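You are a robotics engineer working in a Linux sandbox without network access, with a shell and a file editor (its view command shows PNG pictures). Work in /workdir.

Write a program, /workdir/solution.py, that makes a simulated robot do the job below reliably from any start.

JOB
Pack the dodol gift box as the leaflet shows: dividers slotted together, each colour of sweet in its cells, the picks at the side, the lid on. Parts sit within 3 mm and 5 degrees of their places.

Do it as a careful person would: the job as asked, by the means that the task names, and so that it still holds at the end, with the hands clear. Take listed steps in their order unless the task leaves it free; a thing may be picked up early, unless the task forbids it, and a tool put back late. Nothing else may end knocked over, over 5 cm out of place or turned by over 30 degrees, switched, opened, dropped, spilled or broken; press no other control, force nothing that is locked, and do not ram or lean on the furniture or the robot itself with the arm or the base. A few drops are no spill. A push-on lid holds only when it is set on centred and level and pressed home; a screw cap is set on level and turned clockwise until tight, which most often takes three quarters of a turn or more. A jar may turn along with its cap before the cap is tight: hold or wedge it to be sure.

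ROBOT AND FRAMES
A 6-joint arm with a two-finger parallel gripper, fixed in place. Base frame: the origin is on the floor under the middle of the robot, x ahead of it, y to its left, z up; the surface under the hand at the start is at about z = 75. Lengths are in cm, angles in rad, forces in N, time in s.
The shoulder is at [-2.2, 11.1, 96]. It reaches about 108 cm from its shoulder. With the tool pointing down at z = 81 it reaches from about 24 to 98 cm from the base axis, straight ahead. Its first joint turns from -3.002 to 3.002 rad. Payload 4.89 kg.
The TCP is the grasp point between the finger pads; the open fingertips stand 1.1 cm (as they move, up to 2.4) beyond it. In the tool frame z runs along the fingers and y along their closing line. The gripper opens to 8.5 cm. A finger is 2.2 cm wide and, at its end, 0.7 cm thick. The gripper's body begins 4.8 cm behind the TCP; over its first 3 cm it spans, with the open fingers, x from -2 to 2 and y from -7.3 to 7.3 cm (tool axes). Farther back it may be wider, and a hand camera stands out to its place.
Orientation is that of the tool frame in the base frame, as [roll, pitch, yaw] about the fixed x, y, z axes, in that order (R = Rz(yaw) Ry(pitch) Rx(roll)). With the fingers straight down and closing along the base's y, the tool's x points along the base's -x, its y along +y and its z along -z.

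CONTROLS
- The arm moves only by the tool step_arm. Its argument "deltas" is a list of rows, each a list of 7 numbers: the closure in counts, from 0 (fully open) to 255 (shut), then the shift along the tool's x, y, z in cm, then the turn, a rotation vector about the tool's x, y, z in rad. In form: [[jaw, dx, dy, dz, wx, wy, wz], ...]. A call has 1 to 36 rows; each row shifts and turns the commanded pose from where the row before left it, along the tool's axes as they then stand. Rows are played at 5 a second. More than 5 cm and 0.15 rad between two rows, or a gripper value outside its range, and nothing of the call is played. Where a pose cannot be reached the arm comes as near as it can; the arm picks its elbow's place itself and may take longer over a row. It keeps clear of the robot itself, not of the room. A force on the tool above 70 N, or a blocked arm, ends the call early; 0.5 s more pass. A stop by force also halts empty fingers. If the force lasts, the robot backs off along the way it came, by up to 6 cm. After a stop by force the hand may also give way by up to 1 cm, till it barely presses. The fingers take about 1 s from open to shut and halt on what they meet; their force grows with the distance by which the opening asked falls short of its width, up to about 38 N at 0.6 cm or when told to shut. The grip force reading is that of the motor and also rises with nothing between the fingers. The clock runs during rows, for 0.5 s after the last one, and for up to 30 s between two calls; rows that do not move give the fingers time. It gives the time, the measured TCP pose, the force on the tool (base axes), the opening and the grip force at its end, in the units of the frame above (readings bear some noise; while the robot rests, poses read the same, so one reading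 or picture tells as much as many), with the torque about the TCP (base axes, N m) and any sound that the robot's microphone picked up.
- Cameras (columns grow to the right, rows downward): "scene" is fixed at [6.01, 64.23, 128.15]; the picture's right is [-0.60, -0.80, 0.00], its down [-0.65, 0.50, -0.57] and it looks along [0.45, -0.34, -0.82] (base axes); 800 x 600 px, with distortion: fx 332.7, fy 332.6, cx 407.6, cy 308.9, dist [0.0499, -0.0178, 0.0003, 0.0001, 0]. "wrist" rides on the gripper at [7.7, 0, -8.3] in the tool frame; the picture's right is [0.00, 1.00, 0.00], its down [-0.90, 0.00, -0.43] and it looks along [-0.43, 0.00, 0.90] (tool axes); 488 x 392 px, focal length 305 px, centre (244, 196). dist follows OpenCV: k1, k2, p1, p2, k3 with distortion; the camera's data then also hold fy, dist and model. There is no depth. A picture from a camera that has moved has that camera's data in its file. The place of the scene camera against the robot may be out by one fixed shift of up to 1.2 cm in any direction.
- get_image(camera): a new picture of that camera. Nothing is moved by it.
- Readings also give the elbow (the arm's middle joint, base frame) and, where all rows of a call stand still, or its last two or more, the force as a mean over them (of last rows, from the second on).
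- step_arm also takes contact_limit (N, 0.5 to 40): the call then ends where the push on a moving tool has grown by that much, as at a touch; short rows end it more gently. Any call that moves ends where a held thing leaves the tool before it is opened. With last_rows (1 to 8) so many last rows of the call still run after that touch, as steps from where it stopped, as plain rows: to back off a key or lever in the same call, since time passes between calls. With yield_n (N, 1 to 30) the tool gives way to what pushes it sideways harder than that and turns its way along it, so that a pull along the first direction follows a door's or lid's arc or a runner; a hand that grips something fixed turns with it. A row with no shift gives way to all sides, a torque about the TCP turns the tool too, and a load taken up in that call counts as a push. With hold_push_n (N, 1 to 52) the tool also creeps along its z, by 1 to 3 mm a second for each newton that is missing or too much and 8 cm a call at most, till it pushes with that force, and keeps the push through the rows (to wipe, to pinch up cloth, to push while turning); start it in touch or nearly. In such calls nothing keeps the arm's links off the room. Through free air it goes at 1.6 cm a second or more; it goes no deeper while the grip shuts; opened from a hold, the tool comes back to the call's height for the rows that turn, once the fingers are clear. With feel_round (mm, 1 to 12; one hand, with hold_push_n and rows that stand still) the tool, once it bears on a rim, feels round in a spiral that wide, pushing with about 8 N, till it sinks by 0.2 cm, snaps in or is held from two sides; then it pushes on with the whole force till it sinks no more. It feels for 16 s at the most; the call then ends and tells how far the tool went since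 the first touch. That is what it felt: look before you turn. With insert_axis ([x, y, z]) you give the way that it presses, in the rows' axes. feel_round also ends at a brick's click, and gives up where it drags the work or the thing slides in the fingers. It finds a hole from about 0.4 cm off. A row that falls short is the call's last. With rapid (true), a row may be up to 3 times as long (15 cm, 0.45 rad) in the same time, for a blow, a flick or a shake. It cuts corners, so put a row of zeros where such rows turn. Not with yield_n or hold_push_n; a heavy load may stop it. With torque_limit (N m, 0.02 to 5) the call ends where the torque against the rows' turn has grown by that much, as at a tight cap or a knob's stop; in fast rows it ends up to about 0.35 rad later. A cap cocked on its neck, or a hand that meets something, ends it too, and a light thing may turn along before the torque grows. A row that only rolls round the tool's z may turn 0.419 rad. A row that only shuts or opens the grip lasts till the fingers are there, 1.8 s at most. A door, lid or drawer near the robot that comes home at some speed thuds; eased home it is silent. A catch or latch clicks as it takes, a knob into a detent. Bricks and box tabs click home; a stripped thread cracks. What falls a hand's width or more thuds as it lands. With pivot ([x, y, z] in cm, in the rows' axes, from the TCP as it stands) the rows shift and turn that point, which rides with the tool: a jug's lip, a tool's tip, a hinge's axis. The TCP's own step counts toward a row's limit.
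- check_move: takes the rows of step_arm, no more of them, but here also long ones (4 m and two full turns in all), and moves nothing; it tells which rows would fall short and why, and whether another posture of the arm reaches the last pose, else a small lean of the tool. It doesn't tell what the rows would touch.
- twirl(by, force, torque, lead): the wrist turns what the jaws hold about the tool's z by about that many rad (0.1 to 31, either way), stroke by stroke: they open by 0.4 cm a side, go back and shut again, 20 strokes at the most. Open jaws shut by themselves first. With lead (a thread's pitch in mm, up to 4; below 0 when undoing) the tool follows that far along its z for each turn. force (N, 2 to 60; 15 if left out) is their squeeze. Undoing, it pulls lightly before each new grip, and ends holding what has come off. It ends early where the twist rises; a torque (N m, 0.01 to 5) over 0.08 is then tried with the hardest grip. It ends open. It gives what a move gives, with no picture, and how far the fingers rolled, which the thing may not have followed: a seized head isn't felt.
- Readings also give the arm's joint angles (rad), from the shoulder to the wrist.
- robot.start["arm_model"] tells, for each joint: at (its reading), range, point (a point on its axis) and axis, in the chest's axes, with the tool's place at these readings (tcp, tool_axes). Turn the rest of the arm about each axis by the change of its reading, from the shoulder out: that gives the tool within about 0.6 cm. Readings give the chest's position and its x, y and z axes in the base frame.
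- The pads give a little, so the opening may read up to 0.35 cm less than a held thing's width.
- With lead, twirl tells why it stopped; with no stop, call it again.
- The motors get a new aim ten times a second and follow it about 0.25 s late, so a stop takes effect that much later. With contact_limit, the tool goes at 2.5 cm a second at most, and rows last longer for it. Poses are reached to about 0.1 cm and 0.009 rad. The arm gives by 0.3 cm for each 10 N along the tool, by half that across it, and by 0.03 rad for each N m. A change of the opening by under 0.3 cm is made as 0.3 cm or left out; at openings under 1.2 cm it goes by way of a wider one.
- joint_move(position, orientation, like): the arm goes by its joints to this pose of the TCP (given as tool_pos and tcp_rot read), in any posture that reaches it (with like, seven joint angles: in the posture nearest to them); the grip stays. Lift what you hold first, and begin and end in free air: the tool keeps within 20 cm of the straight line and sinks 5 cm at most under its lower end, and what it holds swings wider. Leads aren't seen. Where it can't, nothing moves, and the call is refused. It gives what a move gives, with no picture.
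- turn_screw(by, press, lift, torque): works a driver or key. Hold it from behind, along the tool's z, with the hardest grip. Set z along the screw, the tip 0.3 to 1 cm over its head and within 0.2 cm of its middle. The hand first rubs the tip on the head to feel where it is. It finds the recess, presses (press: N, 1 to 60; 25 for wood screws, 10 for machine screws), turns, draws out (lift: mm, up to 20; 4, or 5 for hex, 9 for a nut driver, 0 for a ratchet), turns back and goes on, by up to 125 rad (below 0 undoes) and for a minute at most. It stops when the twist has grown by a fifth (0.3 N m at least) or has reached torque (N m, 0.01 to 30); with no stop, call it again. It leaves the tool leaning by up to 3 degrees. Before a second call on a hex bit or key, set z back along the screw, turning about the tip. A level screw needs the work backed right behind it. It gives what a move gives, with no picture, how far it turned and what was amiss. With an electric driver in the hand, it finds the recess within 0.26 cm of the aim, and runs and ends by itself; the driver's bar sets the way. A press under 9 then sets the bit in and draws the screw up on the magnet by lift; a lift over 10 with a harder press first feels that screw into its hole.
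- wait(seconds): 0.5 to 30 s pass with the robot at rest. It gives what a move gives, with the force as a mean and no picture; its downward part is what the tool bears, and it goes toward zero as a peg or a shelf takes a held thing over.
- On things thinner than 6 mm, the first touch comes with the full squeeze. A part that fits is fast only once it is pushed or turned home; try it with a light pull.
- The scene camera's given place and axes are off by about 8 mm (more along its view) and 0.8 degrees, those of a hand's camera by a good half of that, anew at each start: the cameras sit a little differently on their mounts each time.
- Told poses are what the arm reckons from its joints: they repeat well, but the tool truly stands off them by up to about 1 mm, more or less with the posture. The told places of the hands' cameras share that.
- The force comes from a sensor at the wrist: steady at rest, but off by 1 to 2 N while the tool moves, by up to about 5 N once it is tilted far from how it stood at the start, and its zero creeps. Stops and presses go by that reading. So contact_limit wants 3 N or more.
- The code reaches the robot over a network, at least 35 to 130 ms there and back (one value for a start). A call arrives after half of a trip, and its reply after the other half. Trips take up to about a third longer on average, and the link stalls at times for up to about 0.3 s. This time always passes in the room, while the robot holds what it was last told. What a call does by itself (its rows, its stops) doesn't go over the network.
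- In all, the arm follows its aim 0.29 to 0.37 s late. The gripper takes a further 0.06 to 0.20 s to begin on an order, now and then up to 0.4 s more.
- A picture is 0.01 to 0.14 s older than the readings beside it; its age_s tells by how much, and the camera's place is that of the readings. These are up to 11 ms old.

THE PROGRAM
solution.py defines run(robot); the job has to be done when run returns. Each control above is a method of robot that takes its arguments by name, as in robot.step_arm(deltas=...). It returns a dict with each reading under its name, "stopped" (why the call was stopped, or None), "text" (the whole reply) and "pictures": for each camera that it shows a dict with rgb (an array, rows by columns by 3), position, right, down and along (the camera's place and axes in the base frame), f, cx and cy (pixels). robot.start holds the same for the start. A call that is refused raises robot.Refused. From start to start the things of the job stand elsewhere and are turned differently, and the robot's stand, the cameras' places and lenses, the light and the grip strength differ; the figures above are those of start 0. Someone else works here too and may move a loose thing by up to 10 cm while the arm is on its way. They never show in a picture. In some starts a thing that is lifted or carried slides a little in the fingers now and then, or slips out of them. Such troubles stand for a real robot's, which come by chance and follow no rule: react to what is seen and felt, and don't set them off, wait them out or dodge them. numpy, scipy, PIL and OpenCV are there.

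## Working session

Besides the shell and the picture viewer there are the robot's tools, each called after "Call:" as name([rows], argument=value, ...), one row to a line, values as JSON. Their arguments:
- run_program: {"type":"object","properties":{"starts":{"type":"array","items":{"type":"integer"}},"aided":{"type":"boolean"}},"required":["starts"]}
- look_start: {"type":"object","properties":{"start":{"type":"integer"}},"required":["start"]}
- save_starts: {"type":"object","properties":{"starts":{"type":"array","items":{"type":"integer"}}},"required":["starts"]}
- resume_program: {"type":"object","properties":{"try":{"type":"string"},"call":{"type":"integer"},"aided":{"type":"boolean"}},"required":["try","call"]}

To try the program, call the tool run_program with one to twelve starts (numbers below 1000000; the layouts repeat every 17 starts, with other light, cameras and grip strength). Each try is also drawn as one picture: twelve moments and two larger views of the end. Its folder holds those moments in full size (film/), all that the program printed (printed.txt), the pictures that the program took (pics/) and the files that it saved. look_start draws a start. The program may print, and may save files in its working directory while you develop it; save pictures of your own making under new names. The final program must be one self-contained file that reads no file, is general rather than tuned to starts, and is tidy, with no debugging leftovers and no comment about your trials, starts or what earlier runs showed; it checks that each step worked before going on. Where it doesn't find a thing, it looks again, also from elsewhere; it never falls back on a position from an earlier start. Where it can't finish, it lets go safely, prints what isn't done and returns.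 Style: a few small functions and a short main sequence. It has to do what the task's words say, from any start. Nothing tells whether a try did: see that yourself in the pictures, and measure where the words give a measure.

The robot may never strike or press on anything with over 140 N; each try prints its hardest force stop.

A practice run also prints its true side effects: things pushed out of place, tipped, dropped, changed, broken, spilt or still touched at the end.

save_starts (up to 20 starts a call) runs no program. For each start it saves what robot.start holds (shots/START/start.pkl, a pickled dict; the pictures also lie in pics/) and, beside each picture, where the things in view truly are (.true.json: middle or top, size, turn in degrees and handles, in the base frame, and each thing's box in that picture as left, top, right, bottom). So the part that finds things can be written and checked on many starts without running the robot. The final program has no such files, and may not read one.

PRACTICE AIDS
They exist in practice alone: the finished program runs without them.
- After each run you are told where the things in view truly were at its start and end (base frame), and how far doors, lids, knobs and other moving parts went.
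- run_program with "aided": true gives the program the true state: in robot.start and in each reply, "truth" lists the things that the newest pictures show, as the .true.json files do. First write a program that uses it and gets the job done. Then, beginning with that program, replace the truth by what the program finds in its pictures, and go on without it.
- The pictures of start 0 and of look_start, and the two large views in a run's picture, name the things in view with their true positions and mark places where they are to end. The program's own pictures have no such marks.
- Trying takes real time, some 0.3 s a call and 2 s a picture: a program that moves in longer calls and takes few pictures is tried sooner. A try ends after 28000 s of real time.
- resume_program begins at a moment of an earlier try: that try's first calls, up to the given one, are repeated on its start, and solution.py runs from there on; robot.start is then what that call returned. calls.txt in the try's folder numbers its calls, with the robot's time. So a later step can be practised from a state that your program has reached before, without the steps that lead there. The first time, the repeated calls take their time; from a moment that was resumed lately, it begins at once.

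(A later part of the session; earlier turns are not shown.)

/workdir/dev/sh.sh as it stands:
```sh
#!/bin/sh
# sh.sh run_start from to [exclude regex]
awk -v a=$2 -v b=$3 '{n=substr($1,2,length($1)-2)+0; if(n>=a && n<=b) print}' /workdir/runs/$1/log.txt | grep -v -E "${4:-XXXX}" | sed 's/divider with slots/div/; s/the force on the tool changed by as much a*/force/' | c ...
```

```bash
cd /workdir; cat src/h_put.py src/i_job.py; cat dev/wrap.py dev/x17.py dev/x16.py mk.sh
```

```text
# ---------------------------------------------------------------- putting a thing aside

def lay(bench, kind, hands, opening):
    """Lower the held thing toward the first of some hand poses that is in reach, till it touches, and let go."""
    arm = bench.arm
    hand = arm.first_in_reach(hands)
    arm.go(raised(hand, CARRY + 3))
    arm.go(raised(hand, 3))
    arm.feel(hand)
    bench.expect(kind, arm.hand @ bench.held)
    arm.let_go(opening)


def stand_aside(bench, kind):
    """Put the held thing on the bare table before the box, as upright as the hand can hold it."""
    lean = righting(kind, bench.held)
    own, others = kind.points(lean @ bench.held), KDTree(bench.obstacles()[:, :2])
    shape, nearest = np.vstack([own[::5], moved(lean, np.outer((5, 10, 15), UP))]), max(bench.box[0, 3] - 28, 36)
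    ways = []
    for x, y, turn in product((0, 4, 8), range(-12, 25, 4), (0, np.pi / 2, -np.pi / 2)):
        level = facing_out(pose(nearest + x, bench.box[1, 3] + y)) @ pose(z=-own[:, 2].min() - 0.2, rz=turn)
        room = min(others.query(moved(level, shape)[:, :2])[0].min(), 6)
        ways.append((awkward(level @ lean) + 0.2 * abs(y) - room + bench.random.uniform(0, 1), level @ lean))
    lay(bench, kind, [hand for _, hand in sorted(ways, key=lambda way: way[0])[:20]], bench.arm.gap + 1 - 0.7 * abs(lean[2, 1]))


def lay_on_corner(bench, kind):
    """Lay a divider that is held by its edges across a corner of the box, where a finger can get under it."""
    ways = []
    for x, y, face in product((1, -1), repeat=3):
        inward = bench.box @ pose(6.05 * x, 4.8 * y, RIM, rz=np.arctan2(-y, -x))
        at = inward @ pose(ry=np.pi / 2) @ pose(z=-1, rz=face * np.pi / 2)
        later = min(awkward(inward @ pose(ry=0.85) @ pose(rz=turn)) for turn in (np.pi / 2, -np.pi / 2))
        ways.append((awkward(at @ inv(bench.held)) + later + bench.random.uniform(0, 0.4), at @ inv(bench.held)))
    lay(bench, kind, [hand for _, hand in sorted(ways, key=lambda way: way[0]) if tilt_of(hand) < 1], 2.8)


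# ---------------------------------------------------------------- setting a thing into its place

def over(bench, step, height, turn=np.eye(4)):
    """The hand's pose that has the held thing over its place, with its foot at a height over the table."""
    return raised(bench.box @ step.place @ turn, height - step.place[2, 3]) @ inv(bench.held)


def sight(bench, step):
    """Measure the held thing and the box under it in one picture; tells whether the box is there. The lid hides it."""
    view = bench.arm.look()
    in_hand(bench, step, view)
    return step.kind is LID or bench.track_box([view.without([(step.kind, view.hand @ bench.held)])])


def rock_down(bench, step, top):
    """Sink slowly, swaying and rocking, so that the leading edge of the foot dips into the gaps and draws them in line."""
    poses, phase = [], bench.random.uniform(0, 2 * np.pi)
    for k, z in enumerate(np.arange(top, 1, -0.0125)):
        angle, strength = phase + k * np.pi / 8, min(k / 8, 1)
        roll = strength * np.interp(z, (1, 1.3, 1.9), (0, 0.12, 0.18)) * np.cos(angle)
        poses.append(over(bench, step, z, pose(0.12 * np.sin(k * np.pi / 11), 0.2 * strength * np.sin(angle), rx=-roll)))
    bench.arm.play(poses, contact_limit=11)


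def slot_in(bench, step):
    """Take a divider past the rim aslant, turn it square between the walls and work it down between its ribs."""
    arm, aslant = bench.arm, pose(rz=0.27)
    top, nudge = (2.3, 0.18) if step.kind is SLOTS_UP else (2.7, 0)     # one end is kept on its wall, so the other clears the low one
    arm.go(over(bench, step, RIM + 0.8, aslant))
    if arm.feel(over(bench, step, 3, aslant)) > 0.5:
        return False
    arm.feel(over(bench, step, 3, pose(-nudge)))
    sight(bench, step)
    bench.held = bench.held @ pose(nudge - (inv(bench.box @ step.place) @ arm.hand @ bench.held)[0, 3])
    arm.feel(over(bench, step, top))
    rock_down(bench, step, top)
    return arm.holding and arm.feel(over(bench, step, FLOOR - 0.2), 6) < 0.75


def lower_in(bench, step):
    """Line a thing up exactly, just over the rim, and take it straight down."""
    arm = bench.arm

    def off(hand):
        x, y, z, _, _, turn = abs(twist(inv(over(bench, step, RIM + 0.5) @ bench.held) @ hand @ bench.held))
        return max(x, y + turn * step.kind.half[0], z / 4) / 0.075

    for _ in range(3):
        arm.settle(over(bench, step, RIM + 0.5), off)
        sight(bench, step)
        if off(arm.hand) < 1.3:
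            break
    return arm.feel(over(bench, step, step.place[2, 3] + step.drop)) < 0.6


def hook_on(bench, step):
    """Hook a corner of the lid over the box, draw the box into that corner, level the lid and press it home."""
    arm, aslant = bench.arm, pose(rx=-0.06, ry=0.06)
    arm.go(over(bench, step, CARRY + 0.5, pose(0.5, 0.5) @ aslant))
    for shift in (0.5, -0.4):
        if arm.feel(over(bench, step, RIM + 0.45, pose(shift, shift) @ aslant), 6) > 0.3:
            return False
    bench.box = bench.box @ pose(-0.4, -0.4)
    return (arm.feel(over(bench, step, RIM - 0.7, pose(-0.13, -0.13)), 6) < 0.4
            and arm.feel(over(bench, step, step.place[2, 3] - 0.6), 10) < 1)


def place(bench, step):
    """Set the held thing into its place and let go."""
    arm = bench.arm
    for _ in range(3):
        arm.go(over(bench, step, CARRY))
        if not sight(bench, step):
            bench.find_box()
        elif (hook_on if step.kind is LID else slot_in if step.hold is BY_FACES else lower_in)(bench, step):
            bench.held = None
            arm.let_go(step.hold.openings[2])
            return bench.check([step])
        elif arm.holding and step.hold is not BY_FACES:     # a divider that has caught is askew in the fingers
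            lift(bench, step.kind, CARRY)
        else:
            break
    bench.loose.append(Sighting(step.kind, bench.box @ step.place, fresh=True))     # another one may be in the way
    raise Mishap(f'the {step.kind.name} did not go in')


def slide(bench, step, at, seat):
    """Shift and turn a thing that stands near a seat: the fingertips bear on it lightly and take it along."""
    arm, points, (opening, touches) = bench.arm, bench.obstacles(), step.hold.touches
    goal = min(step.alike(seat), key=lambda m: abs(wrap(yaw_of(m) - yaw_of(at))))
    at = pose(*at[:2, 3], goal[2, 3], rz=yaw_of(at))

    def cost(grip):
        before, after = (min(clearance(m @ grip, opening, opening, points), 0.15) for m in (at, goal))
        return awkward(at @ grip) + awkward(goal @ grip) + norm(grip[:2, 3]) - 30 * before - 10 * after

    grip = min((raised(touch, fingertip(opening) + 0.05) for touch in touches), key=cost)
    bench.expect(step.kind, at)
    near, arm.opening = raised(at @ grip, 2.2), opening
    arm.go(raised(near, 3))
    arm.settle(near, lambda m: norm((inv(near) @ m)[:2, 3]) / 0.05)
    if arm.feel(at @ grip) > 0.3:
        raise Mishap('the fingers met something')
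    end = goal @ inv(at) @ arm.hand
    arm.play([*[arm.hand] * 8, *path(arm.hand, end, 0.1), end, end], hold_push_n=4)
    arm.let_go(opening)

# ---------------------------------------------------------------- the job

def seat_under(bench, hold, at):
    """The step on whose seat a sweet or the packet stands upright, if any."""
    for step in STEPS:
        seat = bench.box @ step.place
        if step.hold is hold and hold.touches and apart(at, seat) < 2.2 and at[2, 3] < seat[2, 3] + 0.4 and tilt_of(at) < 0.15:
            return step


def advance(bench, step):
    """Look at the thing of a step and do what brings it nearer to its place; once it is seen there, it counts as packed."""
    kind = step.kind
    at, views = bench.find(kind)
    for other in STEPS:
        if other.kind is kind and other not in bench.packed and apart(at, bench.box @ other.place) < 2 and bench.shows(other, views):
            return bench.packed.append(other)
    under = seat_under(bench, step.hold, at)
    if under and (under.kind is kind or apart(at, bench.box @ under.place) > 0.2):
        return slide(bench, step, at, bench.box @ under.place)
    at = by_label(at, views) if kind is PACKET else flattened(at) if step.hold is BY_FACES else at
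    bench.expect(kind, at)
    grip = choose_grip(bench, step, at)
    pick(bench, step, at, views, grip)
    bench.loose = [e for e in bench.loose if e.at is not at]
    if grip.pinch is EDGES:
        lay_on_corner(bench, kind)
    elif grip.pinch or min(norm(twist(bench.held @ stand)[3:]) for stand in step.grips()) > 0.14:
        stand_aside(bench, kind)
    else:
        place(bench, step)


def recover(bench, step):
    """After a mishap: put down what is still held, or note where it has fallen, and get the hand clear."""
    arm = bench.arm
    if bench.held is not None and arm.holding:
        try:
            bench.audited = None
            lift(bench, step.kind, CARRY + 3)
            return stand_aside(bench, step.kind)
        except Mishap as mishap:
            print(f'While putting it aside: {mishap}.')
    if bench.held is not None:
        bench.expect(step.kind, arm.hand @ bench.held)
    arm.let_go(min(max(arm.opening, arm.gap + 0.3 * arm.holding, 1.3), OPEN))


def work_on(bench, step):
    """One round of work on the step that is due. Before the last two steps the box is looked over."""
    if bench.box is None:
        bench.survey(COUNTS)
    elif step.kind in (PACKET, LID) and bench.audited is not step:
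        bench.margin = 0.72
        bench.check(bench.packed)
        bench.audited = step
    else:
        advance(bench, step)


def run(robot):
    bench, rounds = Bench(Arm(robot)), dict.fromkeys(STEPS, 0)
    while (due := [step for step in STEPS if step not in bench.packed]) and rounds[due[0]] < 16:
        rounds[due[0]] += 1
        bench.margin = min(0.5 + 0.03 * rounds[due[0]], 0.9)
        try:
            work_on(bench, due[0])
        except Mishap as mishap:
            print(f'Trying again: {mishap}.')
            recover(bench, due[0])
    print('Not done: ' + ', '.join(step.kind.name for step in due) if due else 'The box is packed.')
    bench.arm.play(path(bench.arm.hand, pose(40, 15, TABLE + 30), 3))

# ================================================================ dev logging
import pickle as _pk, time as _tm, traceback as _tb, sys as _sys
_LOG=open('log.txt','w'); _VIEWS=[]; _EV=[]; _N=[0]; _R=[None]
_print=print
def _p(*a):
    _print(f'[{_N[0]}]',*a,file=_LOG,flush=True)
def print(*a):
    _p('PRINT',*a)
    if not a[0].startswith('Trying'): _print(*a)
def _f(m):
    t=twist(m); return '('+' '.join(f'{v:.2f}' for v in t[:3])+' | '+' '.join(f'{v:.1f}' for v in np.degrees(t[3:]))+')'
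def _w(m): return f'{m[0,3]:.1f},{m[1,3]:.1f},{m[2,3]-75:.1f} y{np.degrees(yaw_of(m)):.0f} t{np.degrees(tilt_of(m)):.0f}'
class _Proxy:
    def __init__(s,r): s.r=r; s.start=r.start; s.Refused=r.Refused; s.truth=None; s.t=0; _R[0]=s
    def __getattr__(s,n):
        f=getattr(s.r,n)
        def g(**k):
            _N[0]+=1
            try: rep=f(**k)
            except s.Refused as e: _p('  REFUSED',n,str(e)[:150]); raise
            s.last=rep; s.t=rep.get('time',s.t)
            if n=='step_arm': s.arm=rep
            if rep.get('truth'): s.truth=rep['truth']
            if rep.get('stopped'): _p('  STOP',rep['stopped'][:60],'t',rep.get('time'),rep.get('tool_pos'),'F',rep.get('force'),'T',rep.get('wrist_torque'),'gap',rep.get('finger_gap'))
            for l in rep.get('text','').split('\n'):
                if 'sound' in l or 'hear' in l: _p('  SOUND',l)
            return rep
        return g
_KINDS={'box':BOX,'lid':LID,'packet':PACKET,'up':SLOTS_UP,'down':SLOTS_DOWN,'top':TOP_EDGE,**SWEETS}
_TN={'box':'red gift','lid':'window','packet':'bamboo','up':'slotted','down':'slotted','brown':'brown','green':'green','purple':'purple'}
def _name(model): return next((n for n,k in _KINDS.items() if k.model is model),'?')
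def _tr(kind,at):
    n=_name(kind.model); T=[q for q in _R[0].truth or [] if q['name'].startswith(_TN[n])]
    if not T: return ''
    c=moved(at,np.array([0,0,{'box':2,'lid':2.15,'packet':.8,'up':1,'down':1}.get(n,1.5)])); q=min(T,key=lambda q:norm(c-q['centre']))
    return '<err '+' '.join(f'{v:.2f}' for v in c-q['centre'])+f" y{q['yaw']:.0f} t{q['tilt']}>"
def _true_error(step):
    n=_name(step.kind.model); T=_R[0].truth or []; B=[q for q in T if q['name'].startswith('red gift')]; T=[q for q in T if q['name'].startswith(_TN[n])]
    if not(B and T): return ''
    box=pose(*B[0]['centre'][:2],75,rz=np.radians(B[0]['yaw'])); seat=inv(box@step.place); q=min(T,key=lambda q:norm(moved(seat,np.array(q['centre']))[:2])+abs(wrap(np.radians(q['yaw'])-yaw_of(box@step.place),2*np.pi/step.hold.turns)))
    x,y,z=moved(seat,np.array(q['centre'])); return f"<true {x:.2f} {y:.2f} z{q['centre'][2]} turn {np.degrees(wrap(np.radians(q['yaw'])-yaw_of(box@step.place),2*np.pi/step.hold.turns)):.0f} t{q['tilt']}>"
_look=Arm.look
def _look2(s):
    v=_look(s); v.n=_N[0]; v.truth=s.robot.last.get('truth')
    _VIEWS.append(dict(n=v.n,hand=v.hand,gap=s.gap,told=v.told,truth=v.truth,by=_sys._getframe(1).f_code.co_name,mount=s.camera.mount,gain=s.camera.gain)); return v
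Arm.look=_look2
def _ev(by,model,views,at,r,log=True):
    if log: _p('  fit',by,_name(model),[v.n for v in views],f'{r[1]:.2f}','moved',_f(inv(at)@r[0]))
    _EV.append(dict(n=_N[0],by=by,name=_name(model),views=[v.n for v in views],init=at,at=r[0],sure=r[1]))
_fit=fit
def fit(model,at,views,*a,**k):
    r=_fit(model,at,views,*a,**k); by=_sys._getframe(1).f_code.co_name
    if by in('pick','audit') or by=='calibrate' and r[1]>.7: _ev(by,model,views,at,r)
    return r
_refit=refit
def refit(model,at,views,*a,**k):
    r=_refit(model,at,views,*a,**k); by=_sys._getframe(1).f_code.co_name
    _ev(by,model,views,at,r,by!='look_round' or r[1]<.5 or apart(at,r[0])>.7); return r
def _trace(o,n,show=lambda a,r:'',before=None):
    f=getattr(o,n) if o else globals()[n]
    def g(*a,**k):
        if before: _p(n,before(a))
        try: r=f(*a,**k)
        except Mishap as m:
            if not getattr(m,'told',0): _p('MISHAP in',n,m); m.told=1
            raise
        s=show(a,r)
        if s: _p(n,s)
        return r
    if o: setattr(o,n,g)
    else: globals()[n]=g
def _examined(a,r):
    for e in r[0]: _ev('examine',e.kind.model,r[1],a[1].at,(e.at,e.sure),False)
    return f'{_name(a[2].model)} lead {_w(a[1].at)} {a[1].sure:.2f} {[v.n for v in r[1]]}: '+'; '.join(f'{_w(e.at)} {e.sure:.2f} {_tr(e.kind,e.at)}' for e in r[0])
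_F=lambda arm:f'z {arm.hand[2,3]-75:.2f} F {arm.robot.arm["force"]}'
_trace(Arm,'feel',lambda a,r:f'short {r:.2f} {_F(a[0])}' if r>.25 else '')
_trace(Arm,'grip',lambda a,r:f'{a[1]:.2f} gap {a[0].gap} {a[0].robot.arm["grasp_force"]}N' if _sys._getframe(2).f_code.co_name in('pick','slide') else '')
_trace(Arm,'settle',lambda a,r:f'off {a[2](a[0].hand):.2f}' if a[2](a[0].hand)>1 else '')
_trace(Bench,'survey',lambda a,r:'; '.join(f'{_name(e.kind.model)} {e.at[0,3]:.0f},{e.at[1,3]:.0f} {e.sure:.2f}' for e in a[0].loose)+' mount '+_f(a[0].arm.camera.mount))
_trace(Bench,'examine',_examined)
_trace(Bench,'find_box',lambda a,r:_w(a[0].box)+_tr(BOX,a[0].box))
_trace(Bench,'error',lambda a,r:f'{_name(a[1].kind.model)} #{STEPS.index(a[1])} {r:.2f} sure {_SURE[0]:.2f} '+_f(inv(a[0].box@a[1].place)@min(a[1].alike(a[2]),key=lambda m:abs(wrap(yaw_of(m)-yaw_of(a[0].box@a[1].place)))))+_true_error(a[1]) if r<4 else '')
_measure=measure
def measure(kind,rough,views,*a):
    r=_measure(kind,rough,views,*a)
    if _sys._getframe(1).f_code.co_name=='shows': _ev('shows',kind.model,views,rough,r,False); _SURE[0]=r[1]; r[1]<kind.sure and _p('  LOW',f'{r[1]:.2f}',_f(inv(rough)@r[0]))
    return r
_SURE=[0]
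_trace(None,'rock_down',lambda a,r:_F(a[0].arm))
_PN={id(p):n for n,p in dict(FACES=FACES,EDGES=EDGES,SIDES=SIDES,CUP=CUP,usual=None).items()}
_trace(None,'choose_grip',lambda a,r:f'{_PN[id(r.pinch)]} hand {_w(a[2]@r.hand)} open {r.opening:.2f} held {_f(r.held)} room {clearance(a[2]@r.hand,r.opening,r.width,a[0].obstacles()):.2f}')
_trace(None,'pick',lambda a,r:f'held {_f(a[0].held)}')
for _n in('stand_aside','lay_on_corner','slide','place','recover'): _trace(None,_n,before=lambda a:'')
_trace(None,'lay',lambda a,r:f'at {_w(a[0].loose[-1].at)}')
_trace(None,'work_on',before=lambda a:f'======= #{STEPS.index(a[1])} {_name(a[1].kind.model)} t {_R[0].t}')
_run=run
def run(robot):
    t=_tm.time()
    try: _run(_Proxy(robot))
    except BaseException:
        _p(_tb.format_exc()); _print('CRASH',_tb.format_exc()[-200:])
    finally:
        _p('real',round(_tm.time()-t),'cpu',round(_tm.process_time())); _pk.dump(dict(views=_VIEWS,ev=_EV),open('log.pkl','wb'))
_place=place; _seen={}; _rng=np.random.default_rng()
def place(bench,step):
    arm=bench.arm; n=_seen[step]=_seen.get(step,0)+1
    if _rng.random()<(.55 if n==1 else .1):
        P=[*path(arm.hand,over(bench,step,CARRY),.9,.045)]; u=_rng.choice([0,_rng.random(),_rng.random(),_rng.uniform(.7,1),1]); k=min(int(u*len(P)),len(P)-1); k0=max(k-6,0)
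        arm.play(P[:k0]); P=(P+[P[-1]]*4)[k0:k+4]; rows=arm.rows(P)
        for r in rows[k-k0:]: r[0]=round(30*(OPEN-arm.gap-.45))
        arm.read(arm.robot.step_arm(deltas=rows)); arm.play([arm.hand]); arm.holding=False; _p('INJECT',f'{u:.2f}'); raise Mishap('a move was stopped')
    return _place(bench,step)
_survey=Bench.survey
def _survey2(s,kinds):
    first=s.box is None
    if first: s.arm.go(raised(s.arm.hand,max(90-s.arm.hand[2,3],0)))
    _survey(s,kinds)
    if first:
        loose=list(s.loose); s.margin=.9; s.check(STEPS[:4]); STEPS[4:] and s.check(STEPS[4:14]); s.loose=[e for e in loose if not any(k.name==e.kind.name and apart(m,e.at)<2 for k,m in s.contents())]; _p('PACKED',[STEPS.index(x) for x in s.packed])
Bench.survey=_survey2
#!/bin/sh
# ./mk.sh final | ./mk.sh [extra dev files...]
cd /workdir; if [ "$1" = final ]; then cat src/*.py > solution.py; else cat src/*.py dev/wrap.py "$@" > solution.py; fi; python3 -c "import solution" && wc -l solution.py
```

```bash
cd /workdir; sh dev/sh.sh 039_start119 650 712
```

```text
[657]   fit look_round green [651, 654, 657] 0.60 moved (-1.19 -0.47 2.46 | -4.5 24.8 9.6)
[657]   fit track_box box [651, 654, 657] 0.80 moved (0.01 0.04 0.00 | 0.0 0.0 -0.2)
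[657] error green #8 1.31 sure 0.60 (0.03 0.01 -0.10 | 0.3 -1.7 -6.5)<true -0.05 -0.01 z76.9 turn -5 t0>
[657] work_on ======= #8 green t 1226.2
[666]   fit track_box box [660, 663, 666] 0.81 moved (0.00 -0.02 0.00 | 0.0 0.0 -0.0)
[666] examine green lead 62.4,8.2,0.4 y-86 t0 0.00 [660, 663, 666]: 62.4,8.2,0.3 y28 t1 0.63 <err 0.13 0.05 -0.11 y149 t0>
[666] error green #8 1.33 sure 0.62 (0.02 0.02 -0.11 | 0.1 -1.3 -6.7)<true -0.05 -0.01 z76.9 turn -5 t0>
[666] slide 
[675] work_on ======= #8 green t 1259.3
[685]   fit track_box box [679, 682, 685] 0.79 moved (-0.01 0.03 0.00 | 0.0 0.0 -0.0)
[685] examine green lead 62.4,8.2,0.4 y28 t0 0.00 [679, 682, 685]: 62.4,8.2,0.3 y34 t2 0.62 <err 0.12 0.06 -0.08 y155 t0>
[685] error green #8 0.32 sure 0.62 (0.04 -0.01 -0.07 | -0.1 -2.2 -0.2)<true -0.06 -0.11 z76.9 turn 1 t0>
[685] work_on ======= #9 green t 1270.8
[690]   STOP stopped in row 12: the force on the tool passed its limit at t 1279.8 [85.93, 20.3, 88.56] F [-5.9, 0.2, 1.8] T [0.18, -0.23, 0.0] gap 8.4
[690] MISHAP in examine a move was stopped
[690] PRINT Trying again: a move was stopped.
[690] recover 
[692] work_on ======= #9 green t 1282.5
[697]   STOP stopped in row 5: the force on the tool passed its limit at  t 1285.3 [90.24, 22.89, 93.9] F [-4.5, 0.5, 2.8] T [0.27, -0.22, 0.11] gap 8.43
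[697] MISHAP in examine a move was stopped
[697] PRINT Trying again: a move was stopped.
[697] recover 
[699] work_on ======= #9 green t 1288.1
[704]   STOP stopped in row 6: the force on the tool passed its limit at  t 1291.1 [93.32, 24.4, 96.7] F [-9.1, 1.2, 4.5] T [0.2, -0.42, 0.04] gap 8.3
[704] MISHAP in examine a move was stopped
[704] PRINT Trying again: a move was stopped.
[704] recover 
[706] work_on ======= #9 green t 1293.8
[711]   STOP stopped in row 5: the force on the tool passed its limit at  t 1295.7 [94.62, 25.15, 97.79] F [-0.6, -0.7, -2.1] T [0.08, -0.18, 0.01] gap 8.53
[711] MISHAP in examine a move was stopped
[711] PRINT Trying again: a move was stopped.
[711] recover 
```

```bash
cd /workdir; sh dev/sh.sh 039_start119 560 660; ls runs/039_start119 runs/039_start119/film; tail -30 runs/039_start119/log.txt
```

```text
[562]   fit in_hand green [562] 0.51 moved (-0.01 -0.04 0.05 | -0.3 -0.2 0.2)
[562]   fit track_box box [562] 0.86 moved (0.01 0.04 0.00 | 0.0 0.0 0.0)
[576]   fit track_box box [570, 573, 576] 0.80 moved (0.00 0.00 0.00 | 0.0 0.0 -0.1)
[576] error green #7 0.17 sure 0.61 (0.04 0.02 -0.03 | 0.9 0.3 -0.1)<true 0.04 -0.02 z76.9 turn 0 t0>
[576] work_on ======= #8 green t 1092.9
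[585] examine green lead 72.3,39.5,0.8 y27 t0 0.61 [579, 582, 585]: 72.3,39.5,0.8 y27 t0 0.61 <err 0.05 0.13 -0.03 y148 t0>
[586] choose_grip usual hand 72.3,39.5,3.9 y-3 t0 open 4.70 held (0.00 -0.00 -3.12 | 0.0 0.0 -90.0) room 6.93
[588]   fit pick green [579, 582, 585, 588] 0.61 moved (0.01 -0.01 0.00 | -0.4 0.0 -0.2)
[588]   fit pick green [588] 0.59 moved (0.01 -0.00 -0.00 | 0.0 0.0 0.0)
[592] grip 3.30 gap 3.77 19.1N
[594]   fit in_hand green [594] 0.48 moved (-0.12 -0.00 0.04 | -0.7 -0.2 -0.9)
[594] pick held (0.10 0.16 -3.13 | -0.2 0.3 -91.0)
[597] INJECT 0.78
[597] MISHAP in work_on a move was stopped
[597] PRINT Trying again: a move was stopped.
[597] recover 
[599] work_on ======= #8 green t 1133.1
[609]   fit track_box box [603, 606, 609] 0.84 moved (-0.03 -0.00 0.00 | 0.0 0.0 0.2)
[609] examine green lead 63.8,12.5,5.5 y-86 t0 0.00 [603, 606, 609]: 
[621] survey lid 67,-15 0.95; up 68,-13 0.63; packet 37,-2 0.99; packet 56,3 0.70; packet 61,4 0.61; brown 68,-14 0.36; purple 64,35 0.02; purple 70,26 0.60; purple 47,-29 0.54; gr
[630] examine green lead 52.2,-3.4,0.7 y28 t2 0.58 [624, 627, 630]: 52.2,-3.4,0.7 y27 t2 0.58 <err 0.10 0.09 -0.10 y148 t0>
[631] choose_grip usual hand 52.1,-3.4,3.8 y-3 t2 open 4.70 held (0.00 -0.00 -3.12 | 0.0 0.0 -90.0) room 1.45
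[633]   fit pick green [624, 627, 630, 633] 0.58 moved (-0.01 0.00 -0.00 | 0.5 0.8 -0.5)
[633]   fit pick green [633] 0.59 moved (-0.01 -0.02 0.00 | -0.0 0.0 0.0)
[637] grip 3.30 gap 3.77 19.0N
[639]   fit in_hand green [639] 0.63 moved (-0.20 -0.01 0.09 | -0.0 0.4 3.4)
[639] pick held (0.03 0.18 -3.04 | 0.4 -0.1 -86.6)
[639] place 
[641]   fit in_hand green [641] 0.60 moved (-0.01 -0.02 0.03 | 0.4 0.6 0.4)
[641]   fit track_box box [641] 0.75 moved (-0.00 -0.06 0.00 | 0.0 0.0 0.0)
[643]   fit in_hand green [643] 0.55 moved (0.01 0.00 -0.04 | -0.7 0.2 -0.3)
[643]   fit track_box box [643] 0.67 moved (0.02 0.00 0.00 | 0.0 0.0 0.0)
[644]   STOP stopped in row 12: force t 1210.9 [62.38, 8.17, 79.15] F [-0.5, -0.1, 1.2] T [0.04, -0.08, 0.02] gap 3.77
[657]   fit look_round green [651, 654, 657] 0.60 moved (-1.19 -0.47 2.46 | -4.5 24.8 9.6)
[657]   fit track_box box [651, 654, 657] 0.80 moved (0.01 0.04 0.00 | 0.0 0.0 -0.2)
[657] error green #8 1.31 sure 0.60 (0.03 0.01 -0.10 | 0.3 -1.7 -6.5)<true -0.05 -0.01 z76.9 turn -5 t0>
[657] work_on ======= #8 green t 1226.2
runs/039_start119:
calls.txt
film
film.png
log.pkl
log.txt
pics
printed.txt
solution.py

runs/039_start119/film:
00_0s.png
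01_77s.png
02_117s.png
03_172s.png
04_248s.png
05_353s.png
06_445s.png
07_618s.png
08_845s.png
09_1045s.png
10_1223s.png
11_1361s.png
[760] MISHAP in examine a move was stopped
[760] PRINT Trying again: a move was stopped.
[760] recover 
[762] work_on ======= #9 green t 1331.9
[767]   STOP stopped in row 5: the force on the tool passed its limit at  t 1333.7 [94.53, 26.03, 108.12] F [-2.7, -1.6, 0.1] T [0.21, -0.3, 0.0] gap 8.53
[767] MISHAP in examine a move was stopped
[767] PRINT Trying again: a move was stopped.
[767] recover 
[769] work_on ======= #9 green t 1336.6
[774]   STOP stopped in row 4: the force on the tool passed its limit at  t 1338.3 [94.52, 25.96, 108.15] F [-1.2, -1.1, -0.7] T [0.18, -0.18, 0.07] gap 8.53
[774] MISHAP in examine a move was stopped
[774] PRINT Trying again: a move was stopped.
[774] recover 
[776] work_on ======= #9 green t 1341.1
[781]   STOP stopped in row 4: the force on the tool passed its limit at  t 1342.8 [94.4, 25.99, 107.69] F [-1.7, -1.4, 0.0] T [0.21, -0.19, 0.04] gap 8.53
[781] MISHAP in examine a move was stopped
[781] PRINT Trying again: a move was stopped.
[781] recover 
[783] work_on ======= #9 green t 1345.6
[788]   STOP stopped in row 5: the force on the tool passed its limit at  t 1347.4 [94.58, 26.03, 106.81] F [-7.2, -1.9, 0.6] T [0.23, -0.65, -0.07] gap 8.47
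[788] MISHAP in examine a move was stopped
[788] PRINT Trying again: a move was stopped.
[788] recover 
[790] work_on ======= #9 green t 1350.2
[795]   STOP stopped in row 5: the force on the tool passed its limit at  t 1352.1 [94.62, 26.12, 107.25] F [-7.5, -1.5, -0.5] T [0.16, -0.6, -0.17] gap 8.47
[795] MISHAP in examine a move was stopped
[795] PRINT Trying again: a move was stopped.
[795] recover 
[797] PRINT Not done: green sweet, purple sweet, purple sweet, purple sweet, packet of picks, lid
[798] real 1287 cpu 196
```

```bash
cd /workdir; sed -n 685,700p runs/039_start119/calls.txt | cut -c1-400; cat src/b_vision.py
```

```text
685 1270.8 s get_image
686 1275.9 s check_move
687 1276.0 s check_move
688 1276.1 s check_move
689 1276.2 s check_move
690 1279.8 s step_arm
691 1281.3 s step_arm
692 1282.5 s step_arm
693 1282.6 s check_move
694 1282.7 s check_move
695 1282.8 s check_move
696 1282.9 s check_move
697 1285.3 s step_arm
698 1286.9 s step_arm
699 1288.1 s step_arm
700 1288.2 s check_move

# ---------------------------------------------------------------- pictures

HUES = {'red': 0.0, 'brown': 1.0, 'gold': 1.3, 'green': 2.15, 'purple': -0.9}


def shade(rgb, colour):
    """How strongly each pixel shows a hue, whatever the light; for 'white', how bright it is."""
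    log = np.log(rgb + 8)
    if colour not in HUES:
        return log.mean(-1)
    chroma = (log[..., 0] - log[..., 1] + 1j * (log[..., 1] - log[..., 2])) * np.exp(-1j * HUES[colour])
    lit = np.clip(rgb[..., 1] / 50 - 0.5, 0, 1) if colour == 'gold' else 1     # deep shadows look golden too
    return np.maximum(chroma.real - abs(chroma.imag), 0) * lit


class Solid:
    """A convex piece of a model, with points along its edges."""

    def __init__(self, corners, colour=None, step=0.4):
        hull = ConvexHull(corners)
        self.colour, self.corners, self.planes, rows = colour, hull.points, hull.equations, []
        for i, j in ((i, j) for i, near in enumerate(hull.neighbors) for j in near if i < j):
            one, other = self.planes[i, :3], self.planes[j, :3]
            if one @ other < 0.999:
                a, b = hull.points[np.intersect1d(hull.simplices[i], hull.simplices[j])]
                n = max(round(norm(b - a) / step), min(4, int(norm(b - a) / 0.07) * (step < 0.25)), 1)
                rows += [(a + (b - a) * (k + 0.5) / n, (b - a) / norm(b - a), one, other) for k in range(n)]
        self.points, self.tangents, self.one, self.other = np.array(rows).transpose(1, 0, 2)

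    def outline(self, eye):
        """Which edge points lie on the outline as seen from the eye, leaving out edges seen end on."""
        sight = eye - self.points
        aslant = abs((sight * self.tangents).sum(1)) < 0.97 * norm(sight, axis=1)
        return aslant & ((sight * self.one).sum(1) * (sight * self.other).sum(1) < 0)

    def depth(self, eye, rays):
        """Where each ray enters the solid, in lengths of the ray; infinite where it misses."""
        slope = rays @ self.planes[:, :3].T + 1e-12
        t = -(self.planes @ [*eye, 1]) / slope
        enter, leave = np.where(slope < 0, t, 0), np.where(slope > 0, t, np.inf).min(1)
        open_top = (self.planes[enter.argmax(1), 2] > 0.99) & (self.colour == 'cup')
        return np.where((enter.max(1) < leave) & ~open_top, enter.max(1), np.inf)


class Ring(Solid):
    """A ring of a paper cup: its thin bright rim, or the crease round its foot."""

    def __init__(self, radius, height, colour):
        self.colour = colour
        self.one = self.other = ring(1, 0, 48)
        self.points = self.corners = ring(radius, height, 48)
        self.tangents = np.cross(UP, self.one)

    def outline(self, eye):
        return np.full(len(self.points), self.colour == 'rim' or eye[2] < 0)

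    def depth(self, eye, rays):
        return np.full(len(rays), np.inf)


def block(x, y, z, colour=None, step=0.4):
    return Solid(list(product(x, y, z)), colour, step)


def ring(radius, height, count):
    a = np.arange(count) * 2 * np.pi / count
    return np.c_[radius * np.cos(a), radius * np.sin(a), np.full(count, height)]


def fingertip(gap):
    """How far the fingertips stand beyond the TCP."""
    return np.interp(gap, [1.6, 2.6, 3.85, 4.85, 6.25, 8.5], [2.42, 2.39, 2.27, 2.15, 1.85, 1.1])


def finger_parts(gap):
    """The corners of each finger's pad, back and link, in the hand's frame."""
    y, z = gap / 2, -fingertip(gap)
    parts = ((1.2, ((y - 0.05, z - 0.05), (y + 0.75, z - 0.05), (y + 0.75, 5), (y - 0.05, 5))),
             (0.85, ((y, z + 0.5), (y + 1.5, z + 0.5), (y + 1.7, z + 4), (y, z + 4))),
             (0.85, ((y, z + 3.9), (y + 3.1, z + 4.1), (6.6 + y / 4, 6), (1, 6))))
    return [np.array([(sx * x, sy * a, b) for sx in (1, -1) for a, b in side]) for sy in (1, -1) for x, side in parts]


def told_pose(picture):
    u, _, vt = np.linalg.svd(np.c_[picture['right'], picture['down'], picture['along']])
    m = pose(*picture['position'])
    m[:3, :3] = u @ vt
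    return m


class Camera:
    """The wrist camera: where the hand is from it as told, its colour balance and how it truly sits on its mount."""

    def __init__(self, to_hand):
        self.to_hand, self.gain, self.mount = to_hand, np.ones(3), np.eye(4)


class View:
    """One picture with the poses of the camera and of the hand."""

    def __init__(self, picture, gap, camera):
        self.raw, self.camera = picture['rgb'].astype(np.float32), camera
        self.f, self.centre = picture['f'], np.array([picture['cx'], picture['cy']])
        self.told = told_pose(picture)
        self.hand = self.told @ camera.to_hand
        self.free = np.pad(np.full(np.array(self.raw.shape[:2]) - 4, np.inf, np.float32), 2)     # how deep each pixel sees
        self.hide(moved(self.hand, corners) for corners in finger_parts(gap))

    def hide(self, bodies):
        self.free = self.free.copy()
        for corners in bodies:
            cv2.fillConvexPoly(self.free, cv2.convexHull(np.int32(self.pixels(corners))), 0)

    def behind(self, solids, at):
        """This view with what lies behind some solids hidden."""
        view, uv = copy(self), np.indices(self.free.shape)[::-1].reshape(2, -1).T
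        eye, rays = moved(inv(at), self.eye()[:3, 3]), self.rays(uv) @ at[:3, :3]
        for solid in solids:
            view.free = np.minimum(view.free, np.float32(solid.depth(eye, rays)).reshape(self.free.shape))
        return view

    def without(self, things):
        """This view without the pixels of some things, given as kinds and poses."""
        view = copy(self)
        view.hide(moved(at, solid.corners) for kind, at in things for solid in kind.model)
        return view

    def eye(self, mount=None):
        return self.told @ (self.camera.mount if mount is None else mount)

    def pixels(self, points, mount=None):
        p = moved(inv(self.eye(mount)), points)
        return self.centre + self.f * p[..., :2] / np.maximum(p[..., 2:], 0.1)

    def rays(self, uv):
        return np.c_[(uv - self.centre) / self.f, np.ones(len(uv))] @ self.eye()[:3, :3].T

    def clear(self, uv, depth=0):
        """Which pixels lie in the picture and are not hidden up to a depth."""
        grid = np.float32(uv).reshape(-1, uv.shape[-2], 2)
        return cv2.remap(self.free, grid, None, cv2.INTER_NEAREST).reshape(uv.shape[:-1]) > depth

    def colours(self, uv):
        return self.camera.gain * cv2.remap(self.raw, uv.astype(np.float32), None, cv2.INTER_LINEAR,
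                                            borderMode=cv2.BORDER_REPLICATE)


def white_balance(views):
    """Gains that make the brightest things (mats, paper, the box's floor) grey."""
    rgb = np.vstack([view.raw.reshape(-1, 3)[::7] for view in views])
    white = np.median(rgb[rgb.min(1) > np.percentile(rgb.min(1), 90)], 0)
    return 190 / white


# ---------------------------------------------------------------- measuring by outlines

def outline(model, at, view):
    """The visible outline of a model: its points, their pixels, outward normals and colours."""
    eye, found = moved(inv(at), view.eye()[:3, 3]), []
    for solid in model:
        on = solid.outline(eye)
        if not on.any():
            continue
        points = solid.points[on]
        uv, ahead, outward = (view.pixels(moved(at, points + 0.01 * d))
                              for d in (0, solid.tangents[on], (solid.one + solid.other)[on]))
        normal = (ahead - uv)[:, ::-1] * (1, -1)
        normal *= (np.sign(((outward - uv) * normal).sum(1)) / (norm(normal, axis=1) + 1e-9))[:, None]
        deep = np.maximum(moved(inv(view.eye()) @ at, points)[:, 2] - 0.5, 0)
        keep = view.clear(uv + 2 * normal, deep) & view.clear(uv - 2 * normal, deep)
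        rays = view.rays(np.vstack([uv + 0.2 * normal, uv + 2.5 * normal])) @ at[:3, :3]
        far = norm(points - eye, axis=1) / norm(rays, axis=1).reshape(2, -1)
        for other in model:
            if other is not solid:
                depth = other.depth(eye, rays).reshape(2, -1)
                keep &= (np.isinf(depth) if other.colour == solid.colour else depth > far - 0.3).all(0)
        found.append((points[keep], uv[keep], normal[keep], np.full(keep.sum(), solid.colour, object)))
    return [np.concatenate(column) for column in zip(*found)]


def clearness(rgb, colour):
    """How much each place of some colour profiles looks like the edge of a part (1 is plain to see)."""
    if colour in ('cup', 'crease'):
        return norm(np.log((rgb[:, 1:-7] + 8) / (rgb[:, 7:-1] + 8)), axis=2) / (0.6 if colour == 'cup' else 0.3)
    f = shade(rgb, colour)
    if colour == 'rim':
        return (f[:, 4:-4] - np.maximum(f[:, :-8], f[:, 8:])) / 0.15
    return (f[:, 1:-7] - f[:, 7:-1]) / (0.3 if colour in HUES else 0.15)


def find_edges(view, uv, normal, colour, reach):
    """How far along each normal the picture shows the edge (px), and how clearly (0 to 1)."""
    s = np.arange(-reach - 2, reach + 2.1, 0.5)
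    line, side = uv[:, None] + s[:, None] * normal[:, None], normal[:, None, ::-1] * (1, -1)
    rgb = np.mean([view.colours(line + k * side) for k in (-1.2, 0, 1.2)], 0)
    clear = np.zeros((len(uv), len(s) - 8))
    for name in set(colour):
        clear[colour == name] = clearness(rgb[colour == name], name)
    best, rows = (clear * (1 - 0.4 * (s[4:-4] / reach) ** 2)).argmax(1), np.arange(len(uv))
    near = rgb[rows[:, None], best[:, None] + np.arange(9)]
    slope = np.maximum(np.einsum('nkc,nc->nk', np.diff(near, axis=1), near[:, 8] - near[:, 0]), 0) ** 2
    fine = slope @ np.arange(-1.75, 2, 0.5) / (slope.sum(1) + 1e-6)
    return s[best + 4] + fine * (colour != 'rim'), np.clip(clear[rows, best], 0, 1)


def share(confirmed, normals):
    """How much of an outline, given by its normals in each view, is confirmed; short edges count nearly as much as long ones."""
    sector = np.concatenate([np.int32(np.round(np.arctan2(*n.T) * 4 / np.pi)) % 8 + 8 * k for k, n in enumerate(normals)])
    weight = 1 / (np.bincount(sector)[sector] + 5)
    return confirmed @ weight / max(weight.sum(), 1.5 * len(normals))


def fit(model, at, views, freedom, reaches=(8, 4, 2, 2), mount_freedom=(0,) * 6):
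    """Move a model until its outline lies on the edges in the views.

    freedom: how far the pose may be off along and about the thing's axes (0 holds it).
    Returns the pose and the share of the outline that the pictures confirm.
    """
    spread, camera = np.r_[freedom, mount_freedom], views[0].camera
    free, x, first, mount = np.flatnonzero(spread), np.zeros(12), at, camera.mount
    for reach in reaches:
        seen = []
        for view in views:
            points, uv, normal, colour = outline(model, at, view)
            if len(uv):
                offset, weight = find_edges(view, uv, normal, colour, reach)
                seen.append((view, points, uv + offset[:, None] * normal, normal, weight))
        if not seen:
            return at, 0.0

        def misfit(x):
            thing, sitting = first @ pose(*x[:6]), mount @ pose(*x[6:])
            return np.concatenate([((view.pixels(moved(thing, points), sitting) - uv) * normal).sum(1)
                                   for view, points, uv, normal, _ in seen])

        weight, error = np.concatenate([s[4] for s in seen]), misfit(x)
        slopes = np.array([misfit(x + 1e-4 * np.eye(12)[k]) - error for k in free]).T / 1e-4
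        step = np.zeros(len(free))
        for scale in np.geomspace(reach, 0.2 * reach, 6):
            trust = weight ** 2 / (1 + ((error + slopes @ step) / scale) ** 2) ** 2
            step = -np.linalg.solve(slopes.T * trust @ slopes + np.diag(spread[free] ** -2.0),
                                    slopes.T * trust @ error + x[free] / spread[free] ** 2)
        x[free] += step
        at, camera.mount = first @ pose(*x[:6]), mount @ pose(*x[6:])
    return at, share(weight * np.exp(-(error + slopes @ step) ** 2 / 2), [s[3] for s in seen])


def refit(model, at, views, freedom):
    """Fit a thing that has most likely stayed where it was, but may have moved."""
    return max((fit(model, at, views, freedom, reaches) for reaches in ((6, 3, 2, 2), (32, 24, 12, 6, 3, 2))),
               key=lambda f: f[1])


# ---------------------------------------------------------------- spotting by templates

NEAR = 10       # the radius of a close search


def top_view(views, points, colours):
    """How some colours show at level points, as the views agree on it, and which points are seen."""
    pixels = [view.pixels(points) for view in views]
    seen = np.array([view.clear(uv) for view, uv in zip(views, pixels)])
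    rgb = np.array([view.colours(uv) for view, uv in zip(views, pixels)])
    known = seen.sum(0) > len(views) // 2
    maps = [(shade(rgb, colour) * seen).sum(0) / np.maximum(seen.sum(0), 1) for colour in colours]
    return [np.float32(np.where(known, m, np.median(m[known]) if known.any() else 0)) for m in maps], known


def spot(views, kind, middle, count, anyhow=False):
    """The likeliest rough poses of a kind of thing round a place, best first: far round as it usually lies, or near by anyhow."""
    radius, lifts, marks, least = (NEAR, np.arange(-1.5, 4, 0.75), kind.marks[:1], 0.3) if anyhow else (36, [0], kind.marks, 0.6)
    span, k = (np.arange(-round(4 * r), round(4 * r) + 1) / 4 for r in (radius + kind.reach, kind.reach))
    x, y = np.meshgrid(middle[0] + span, middle[1] + span)
    best, best_yaw, best_z = np.zeros((3, *x.shape))
    for z in kind.level + np.array(lifts):
        maps, known = top_view(views, np.dstack([x, y, np.full_like(x, z + kind.plane)]), [m[0] for m in marks])
        for yaw in np.arange(0, np.pi, 0.8 / kind.reach if kind.reach > 4 else np.pi):
            along, across = np.cos(yaw) * k + np.sin(yaw) * k[:, None], np.cos(yaw) * k[:, None] - np.sin(yaw) * k
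            score = 100.0 * (known & (np.hypot(x - middle[0], y - middle[1]) < radius))
            for picture, (_, (a, b), *bands, contrast) in zip(maps, marks):
                d = np.maximum(abs(along) - a, abs(across) - b)
                on, off = ((d > low) & (d < high) for low, high in bands)
                score = np.minimum(score, cv2.filter2D(picture, -1, (on / on.sum() - off / off.sum()) / contrast))
            best_yaw[score > best], best_z[score > best], best = yaw, z, np.maximum(best, score)
    found = []
    while len(found) < count and best.max() > least:
        i = np.unravel_index(best.argmax(), best.shape)
        found.append(pose(x[i], y[i], best_z[i], rz=best_yaw[i]))
        along, across, _ = moved(inv(found[-1]), np.dstack([x, y, 0 * x])).transpose(2, 0, 1)
        best[(abs(along) < kind.reach) & (abs(across) < 2.5)] = 0
    return found
```

```bash
cd /workdir; grep -n "survey" runs/039_start119/log.txt | cut -c1-600; cat layouts.txt | cut -c1-300 | head -40
```

```text
5:[20] survey lid 67,-15 0.95; up 47,44 0.87; up 51,44 0.85; up 55,45 0.85; up 59,44 0.84; up 68,-13 0.63; packet 37,-2 0.99; packet 56,3 0.70; packet 61,4 0.61; brown 64,52 0.61; brown 74,53 0.59; brown 52,-10 0.59; brown 68,-14 0.36; green 72,39 0.63; green 66,46 0.61; green 40,-18 0.49; purple 64,35 0.63; purple 70,26 0.61; purple 47,-29 0.54 mount (0.48 -0.50 -0.27 | 0.3 0.1 -0.1)
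262:[621] survey lid 67,-15 0.95; up 68,-13 0.63; packet 37,-2 0.99; packet 56,3 0.70; packet 61,4 0.61; brown 68,-14 0.36; purple 64,35 0.02; purple 70,26 0.60; purple 47,-29 0.54; green 53,-3 0.60; green 67,17 0.47; green 103,29 0.35 mount (0.48 -0.50 -0.27 | 0.3 0.1 -0.1)
== 0 [40.59, 42.01, 99.45] [3.14, 0.0, -3.14] [  6.01  64.23 128.15] [ 0.453  -0.3442 -0.8224] 332.7 [ 0.0499 -0.0178  0.0003  0.0001  0.    ] (600, 800, 3) 305.1 (392, 488, 3) [-0.0, 0.0, 96.01]
    red gift box           [61.3, 11.0, 77.0] [19.9, 17.4, 4.0] -87.0 0 
    slotted card divider   [46.5, 43.7, 76.8] [16.7, 0.3, 2.0] -90.0 0 
    slotted card divider   [50.5, 43.7, 76.8] [16.7, 0.3, 2.0] -90.0 0 
    slotted card divider   [54.5, 43.7, 76.8] [16.7, 0.3, 2.0] -90.0 180 
    slotted card divider   [58.5, 43.7, 76.8] [16.7, 0.3, 2.0] -90.0 180 
    brown soursop sweet    [73.6, 52.1, 77.3] [3.8, 3.8, 3.0] -19.0 0 
    brown soursop sweet    [64.0, 52.2, 77.3] [3.8, 3.8, 3.0] 51.0 0 
    brown soursop sweet    [51.7, -9.7, 77.3] [3.8, 3.8, 3.0] -90.0 0 
    green pandan sweet     [72.0, 39.4, 77.3] [3.8, 3.8, 3.0] 148.0 0 
    green pandan sweet     [66.1, 45.5, 77.3] [3.8, 3.8, 3.0] -10.0 0 
    green pandan sweet     [39.5, -18.3, 76.5] [3.8, 3.8, 3.0] 147.0 0 
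    purple yam sweet       [70.2, 26.3, 76.5] [3.8, 3.8, 3.0] -41.0 0 
    purple yam sweet       [64.0, 35.2, 77.3] [3.8, 3.8, 3.0] 145.0 0 
    purple yam sweet       [46.5, -28.3, 77.3] [3.8, 3.8, 3.0] 148.0 0 
    bamboo pick packet     [37.3, -1.8, 75.8] [13.0, 1.6, 1.6] -132.0 0 
    window lid             [66.7, -15.0, 77.9] [20.7, 18.2, 4.3] -90.0 0 
== 1 [26.03, 57.22, 106.14] [-3.142, 0.0, -3.142] [ 40.48  64.   144.05] [ 0.2174 -0.4458 -0.8683] 370.1 [ 0.0499 -0.0178  0.0003  0.0001  0.    ] (600, 800, 3) 305.1 (392, 488, 3) [-0.01, 0.01, 96.02]
    red gift box           [60.8, 13.2, 77.0] [19.9, 17.4, 4.0] -173.0 0 
    slotted card divider   [47.5, 44.2, 76.8] [16.7, 0.3, 2.0] -91.0 0 
    slotted card divider   [51.5, 44.1, 76.8] [16.7, 0.3, 2.0] -91.0 0 
    slotted card divider   [55.5, 44.0, 76.8] [16.7, 0.3, 2.0] -91.0 180 
    slotted card divider   [59.5, 43.9, 76.8] [16.7, 0.3, 2.0] -91.0 180 
    brown soursop sweet    [74.3, 54.4, 77.3] [3.8, 3.8, 3.0] 58.0 0 
    brown soursop sweet    [67.0, 58.6, 76.9] [3.8, 3.8, 3.0] -64.0 17 
    brown soursop sweet    [53.1, -5.5, 77.3] [3.8, 3.8, 3.0] -112.0 0 
    green pandan sweet     [71.5, 41.7, 77.3] [3.8, 3.8, 3.0] -29.0 0 
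    green pandan sweet     [64.3, 48.2, 77.3] [3.8, 3.8, 3.0] 123.0 0 
    green pandan sweet     [43.7, -17.1, 77.3] [3.8, 3.8, 3.0] -172.0 0 
    purple yam sweet       [73.5, 33.3, 77.3] [3.8, 3.8, 3.0] -130.0 0 
    purple yam sweet       [64.7, 35.3, 77.3] [3.8, 3.8, 3.0] 144.0 0 
    purple yam sweet       [46.8, -28.8, 77.1] [3.8, 3.8, 3.0] -113.0 28 
    bamboo pick packet     [42.9, -4.9, 76.2] [13.0, 1.6, 1.6] 97.0 9 
    window lid             [64.4, -17.7, 77.9] [20.7, 18.2, 4.3] -101.0 0 
== 2 [52.39, 19.92, 108.42] [3.142, 0.0, 3.141] [  6.6   49.06 128.74] [ 0.7135 -0.418  -0.5623] 416.4 [ 0.0499 -0.0178  0.0003  0.0001  0.    ] (600, 800, 3) 305.1 (392, 488, 3) [-0.01, 0.0, 95.99]
    red gift box           [68.0, 15.9, 77.0] [19.9, 17.4, 4.0] 4.0 0 
    slotted card divider   [61.5, 43.7, 76.8] [16.7, 0.3, 2.0] -90.0 0 
    slotted card divider   [65.5, 43.7, 76.8] [16.7, 0.3, 2.0] -90.0 0 
    slotted card divider   [69.5, 43.7, 76.8] [16.7, 0.3, 2.0] -90.0 180 
    slotted card divider   [73.5, 43.7, 76.8] [16.7, 0.3, 2.0] -90.0 180 
```

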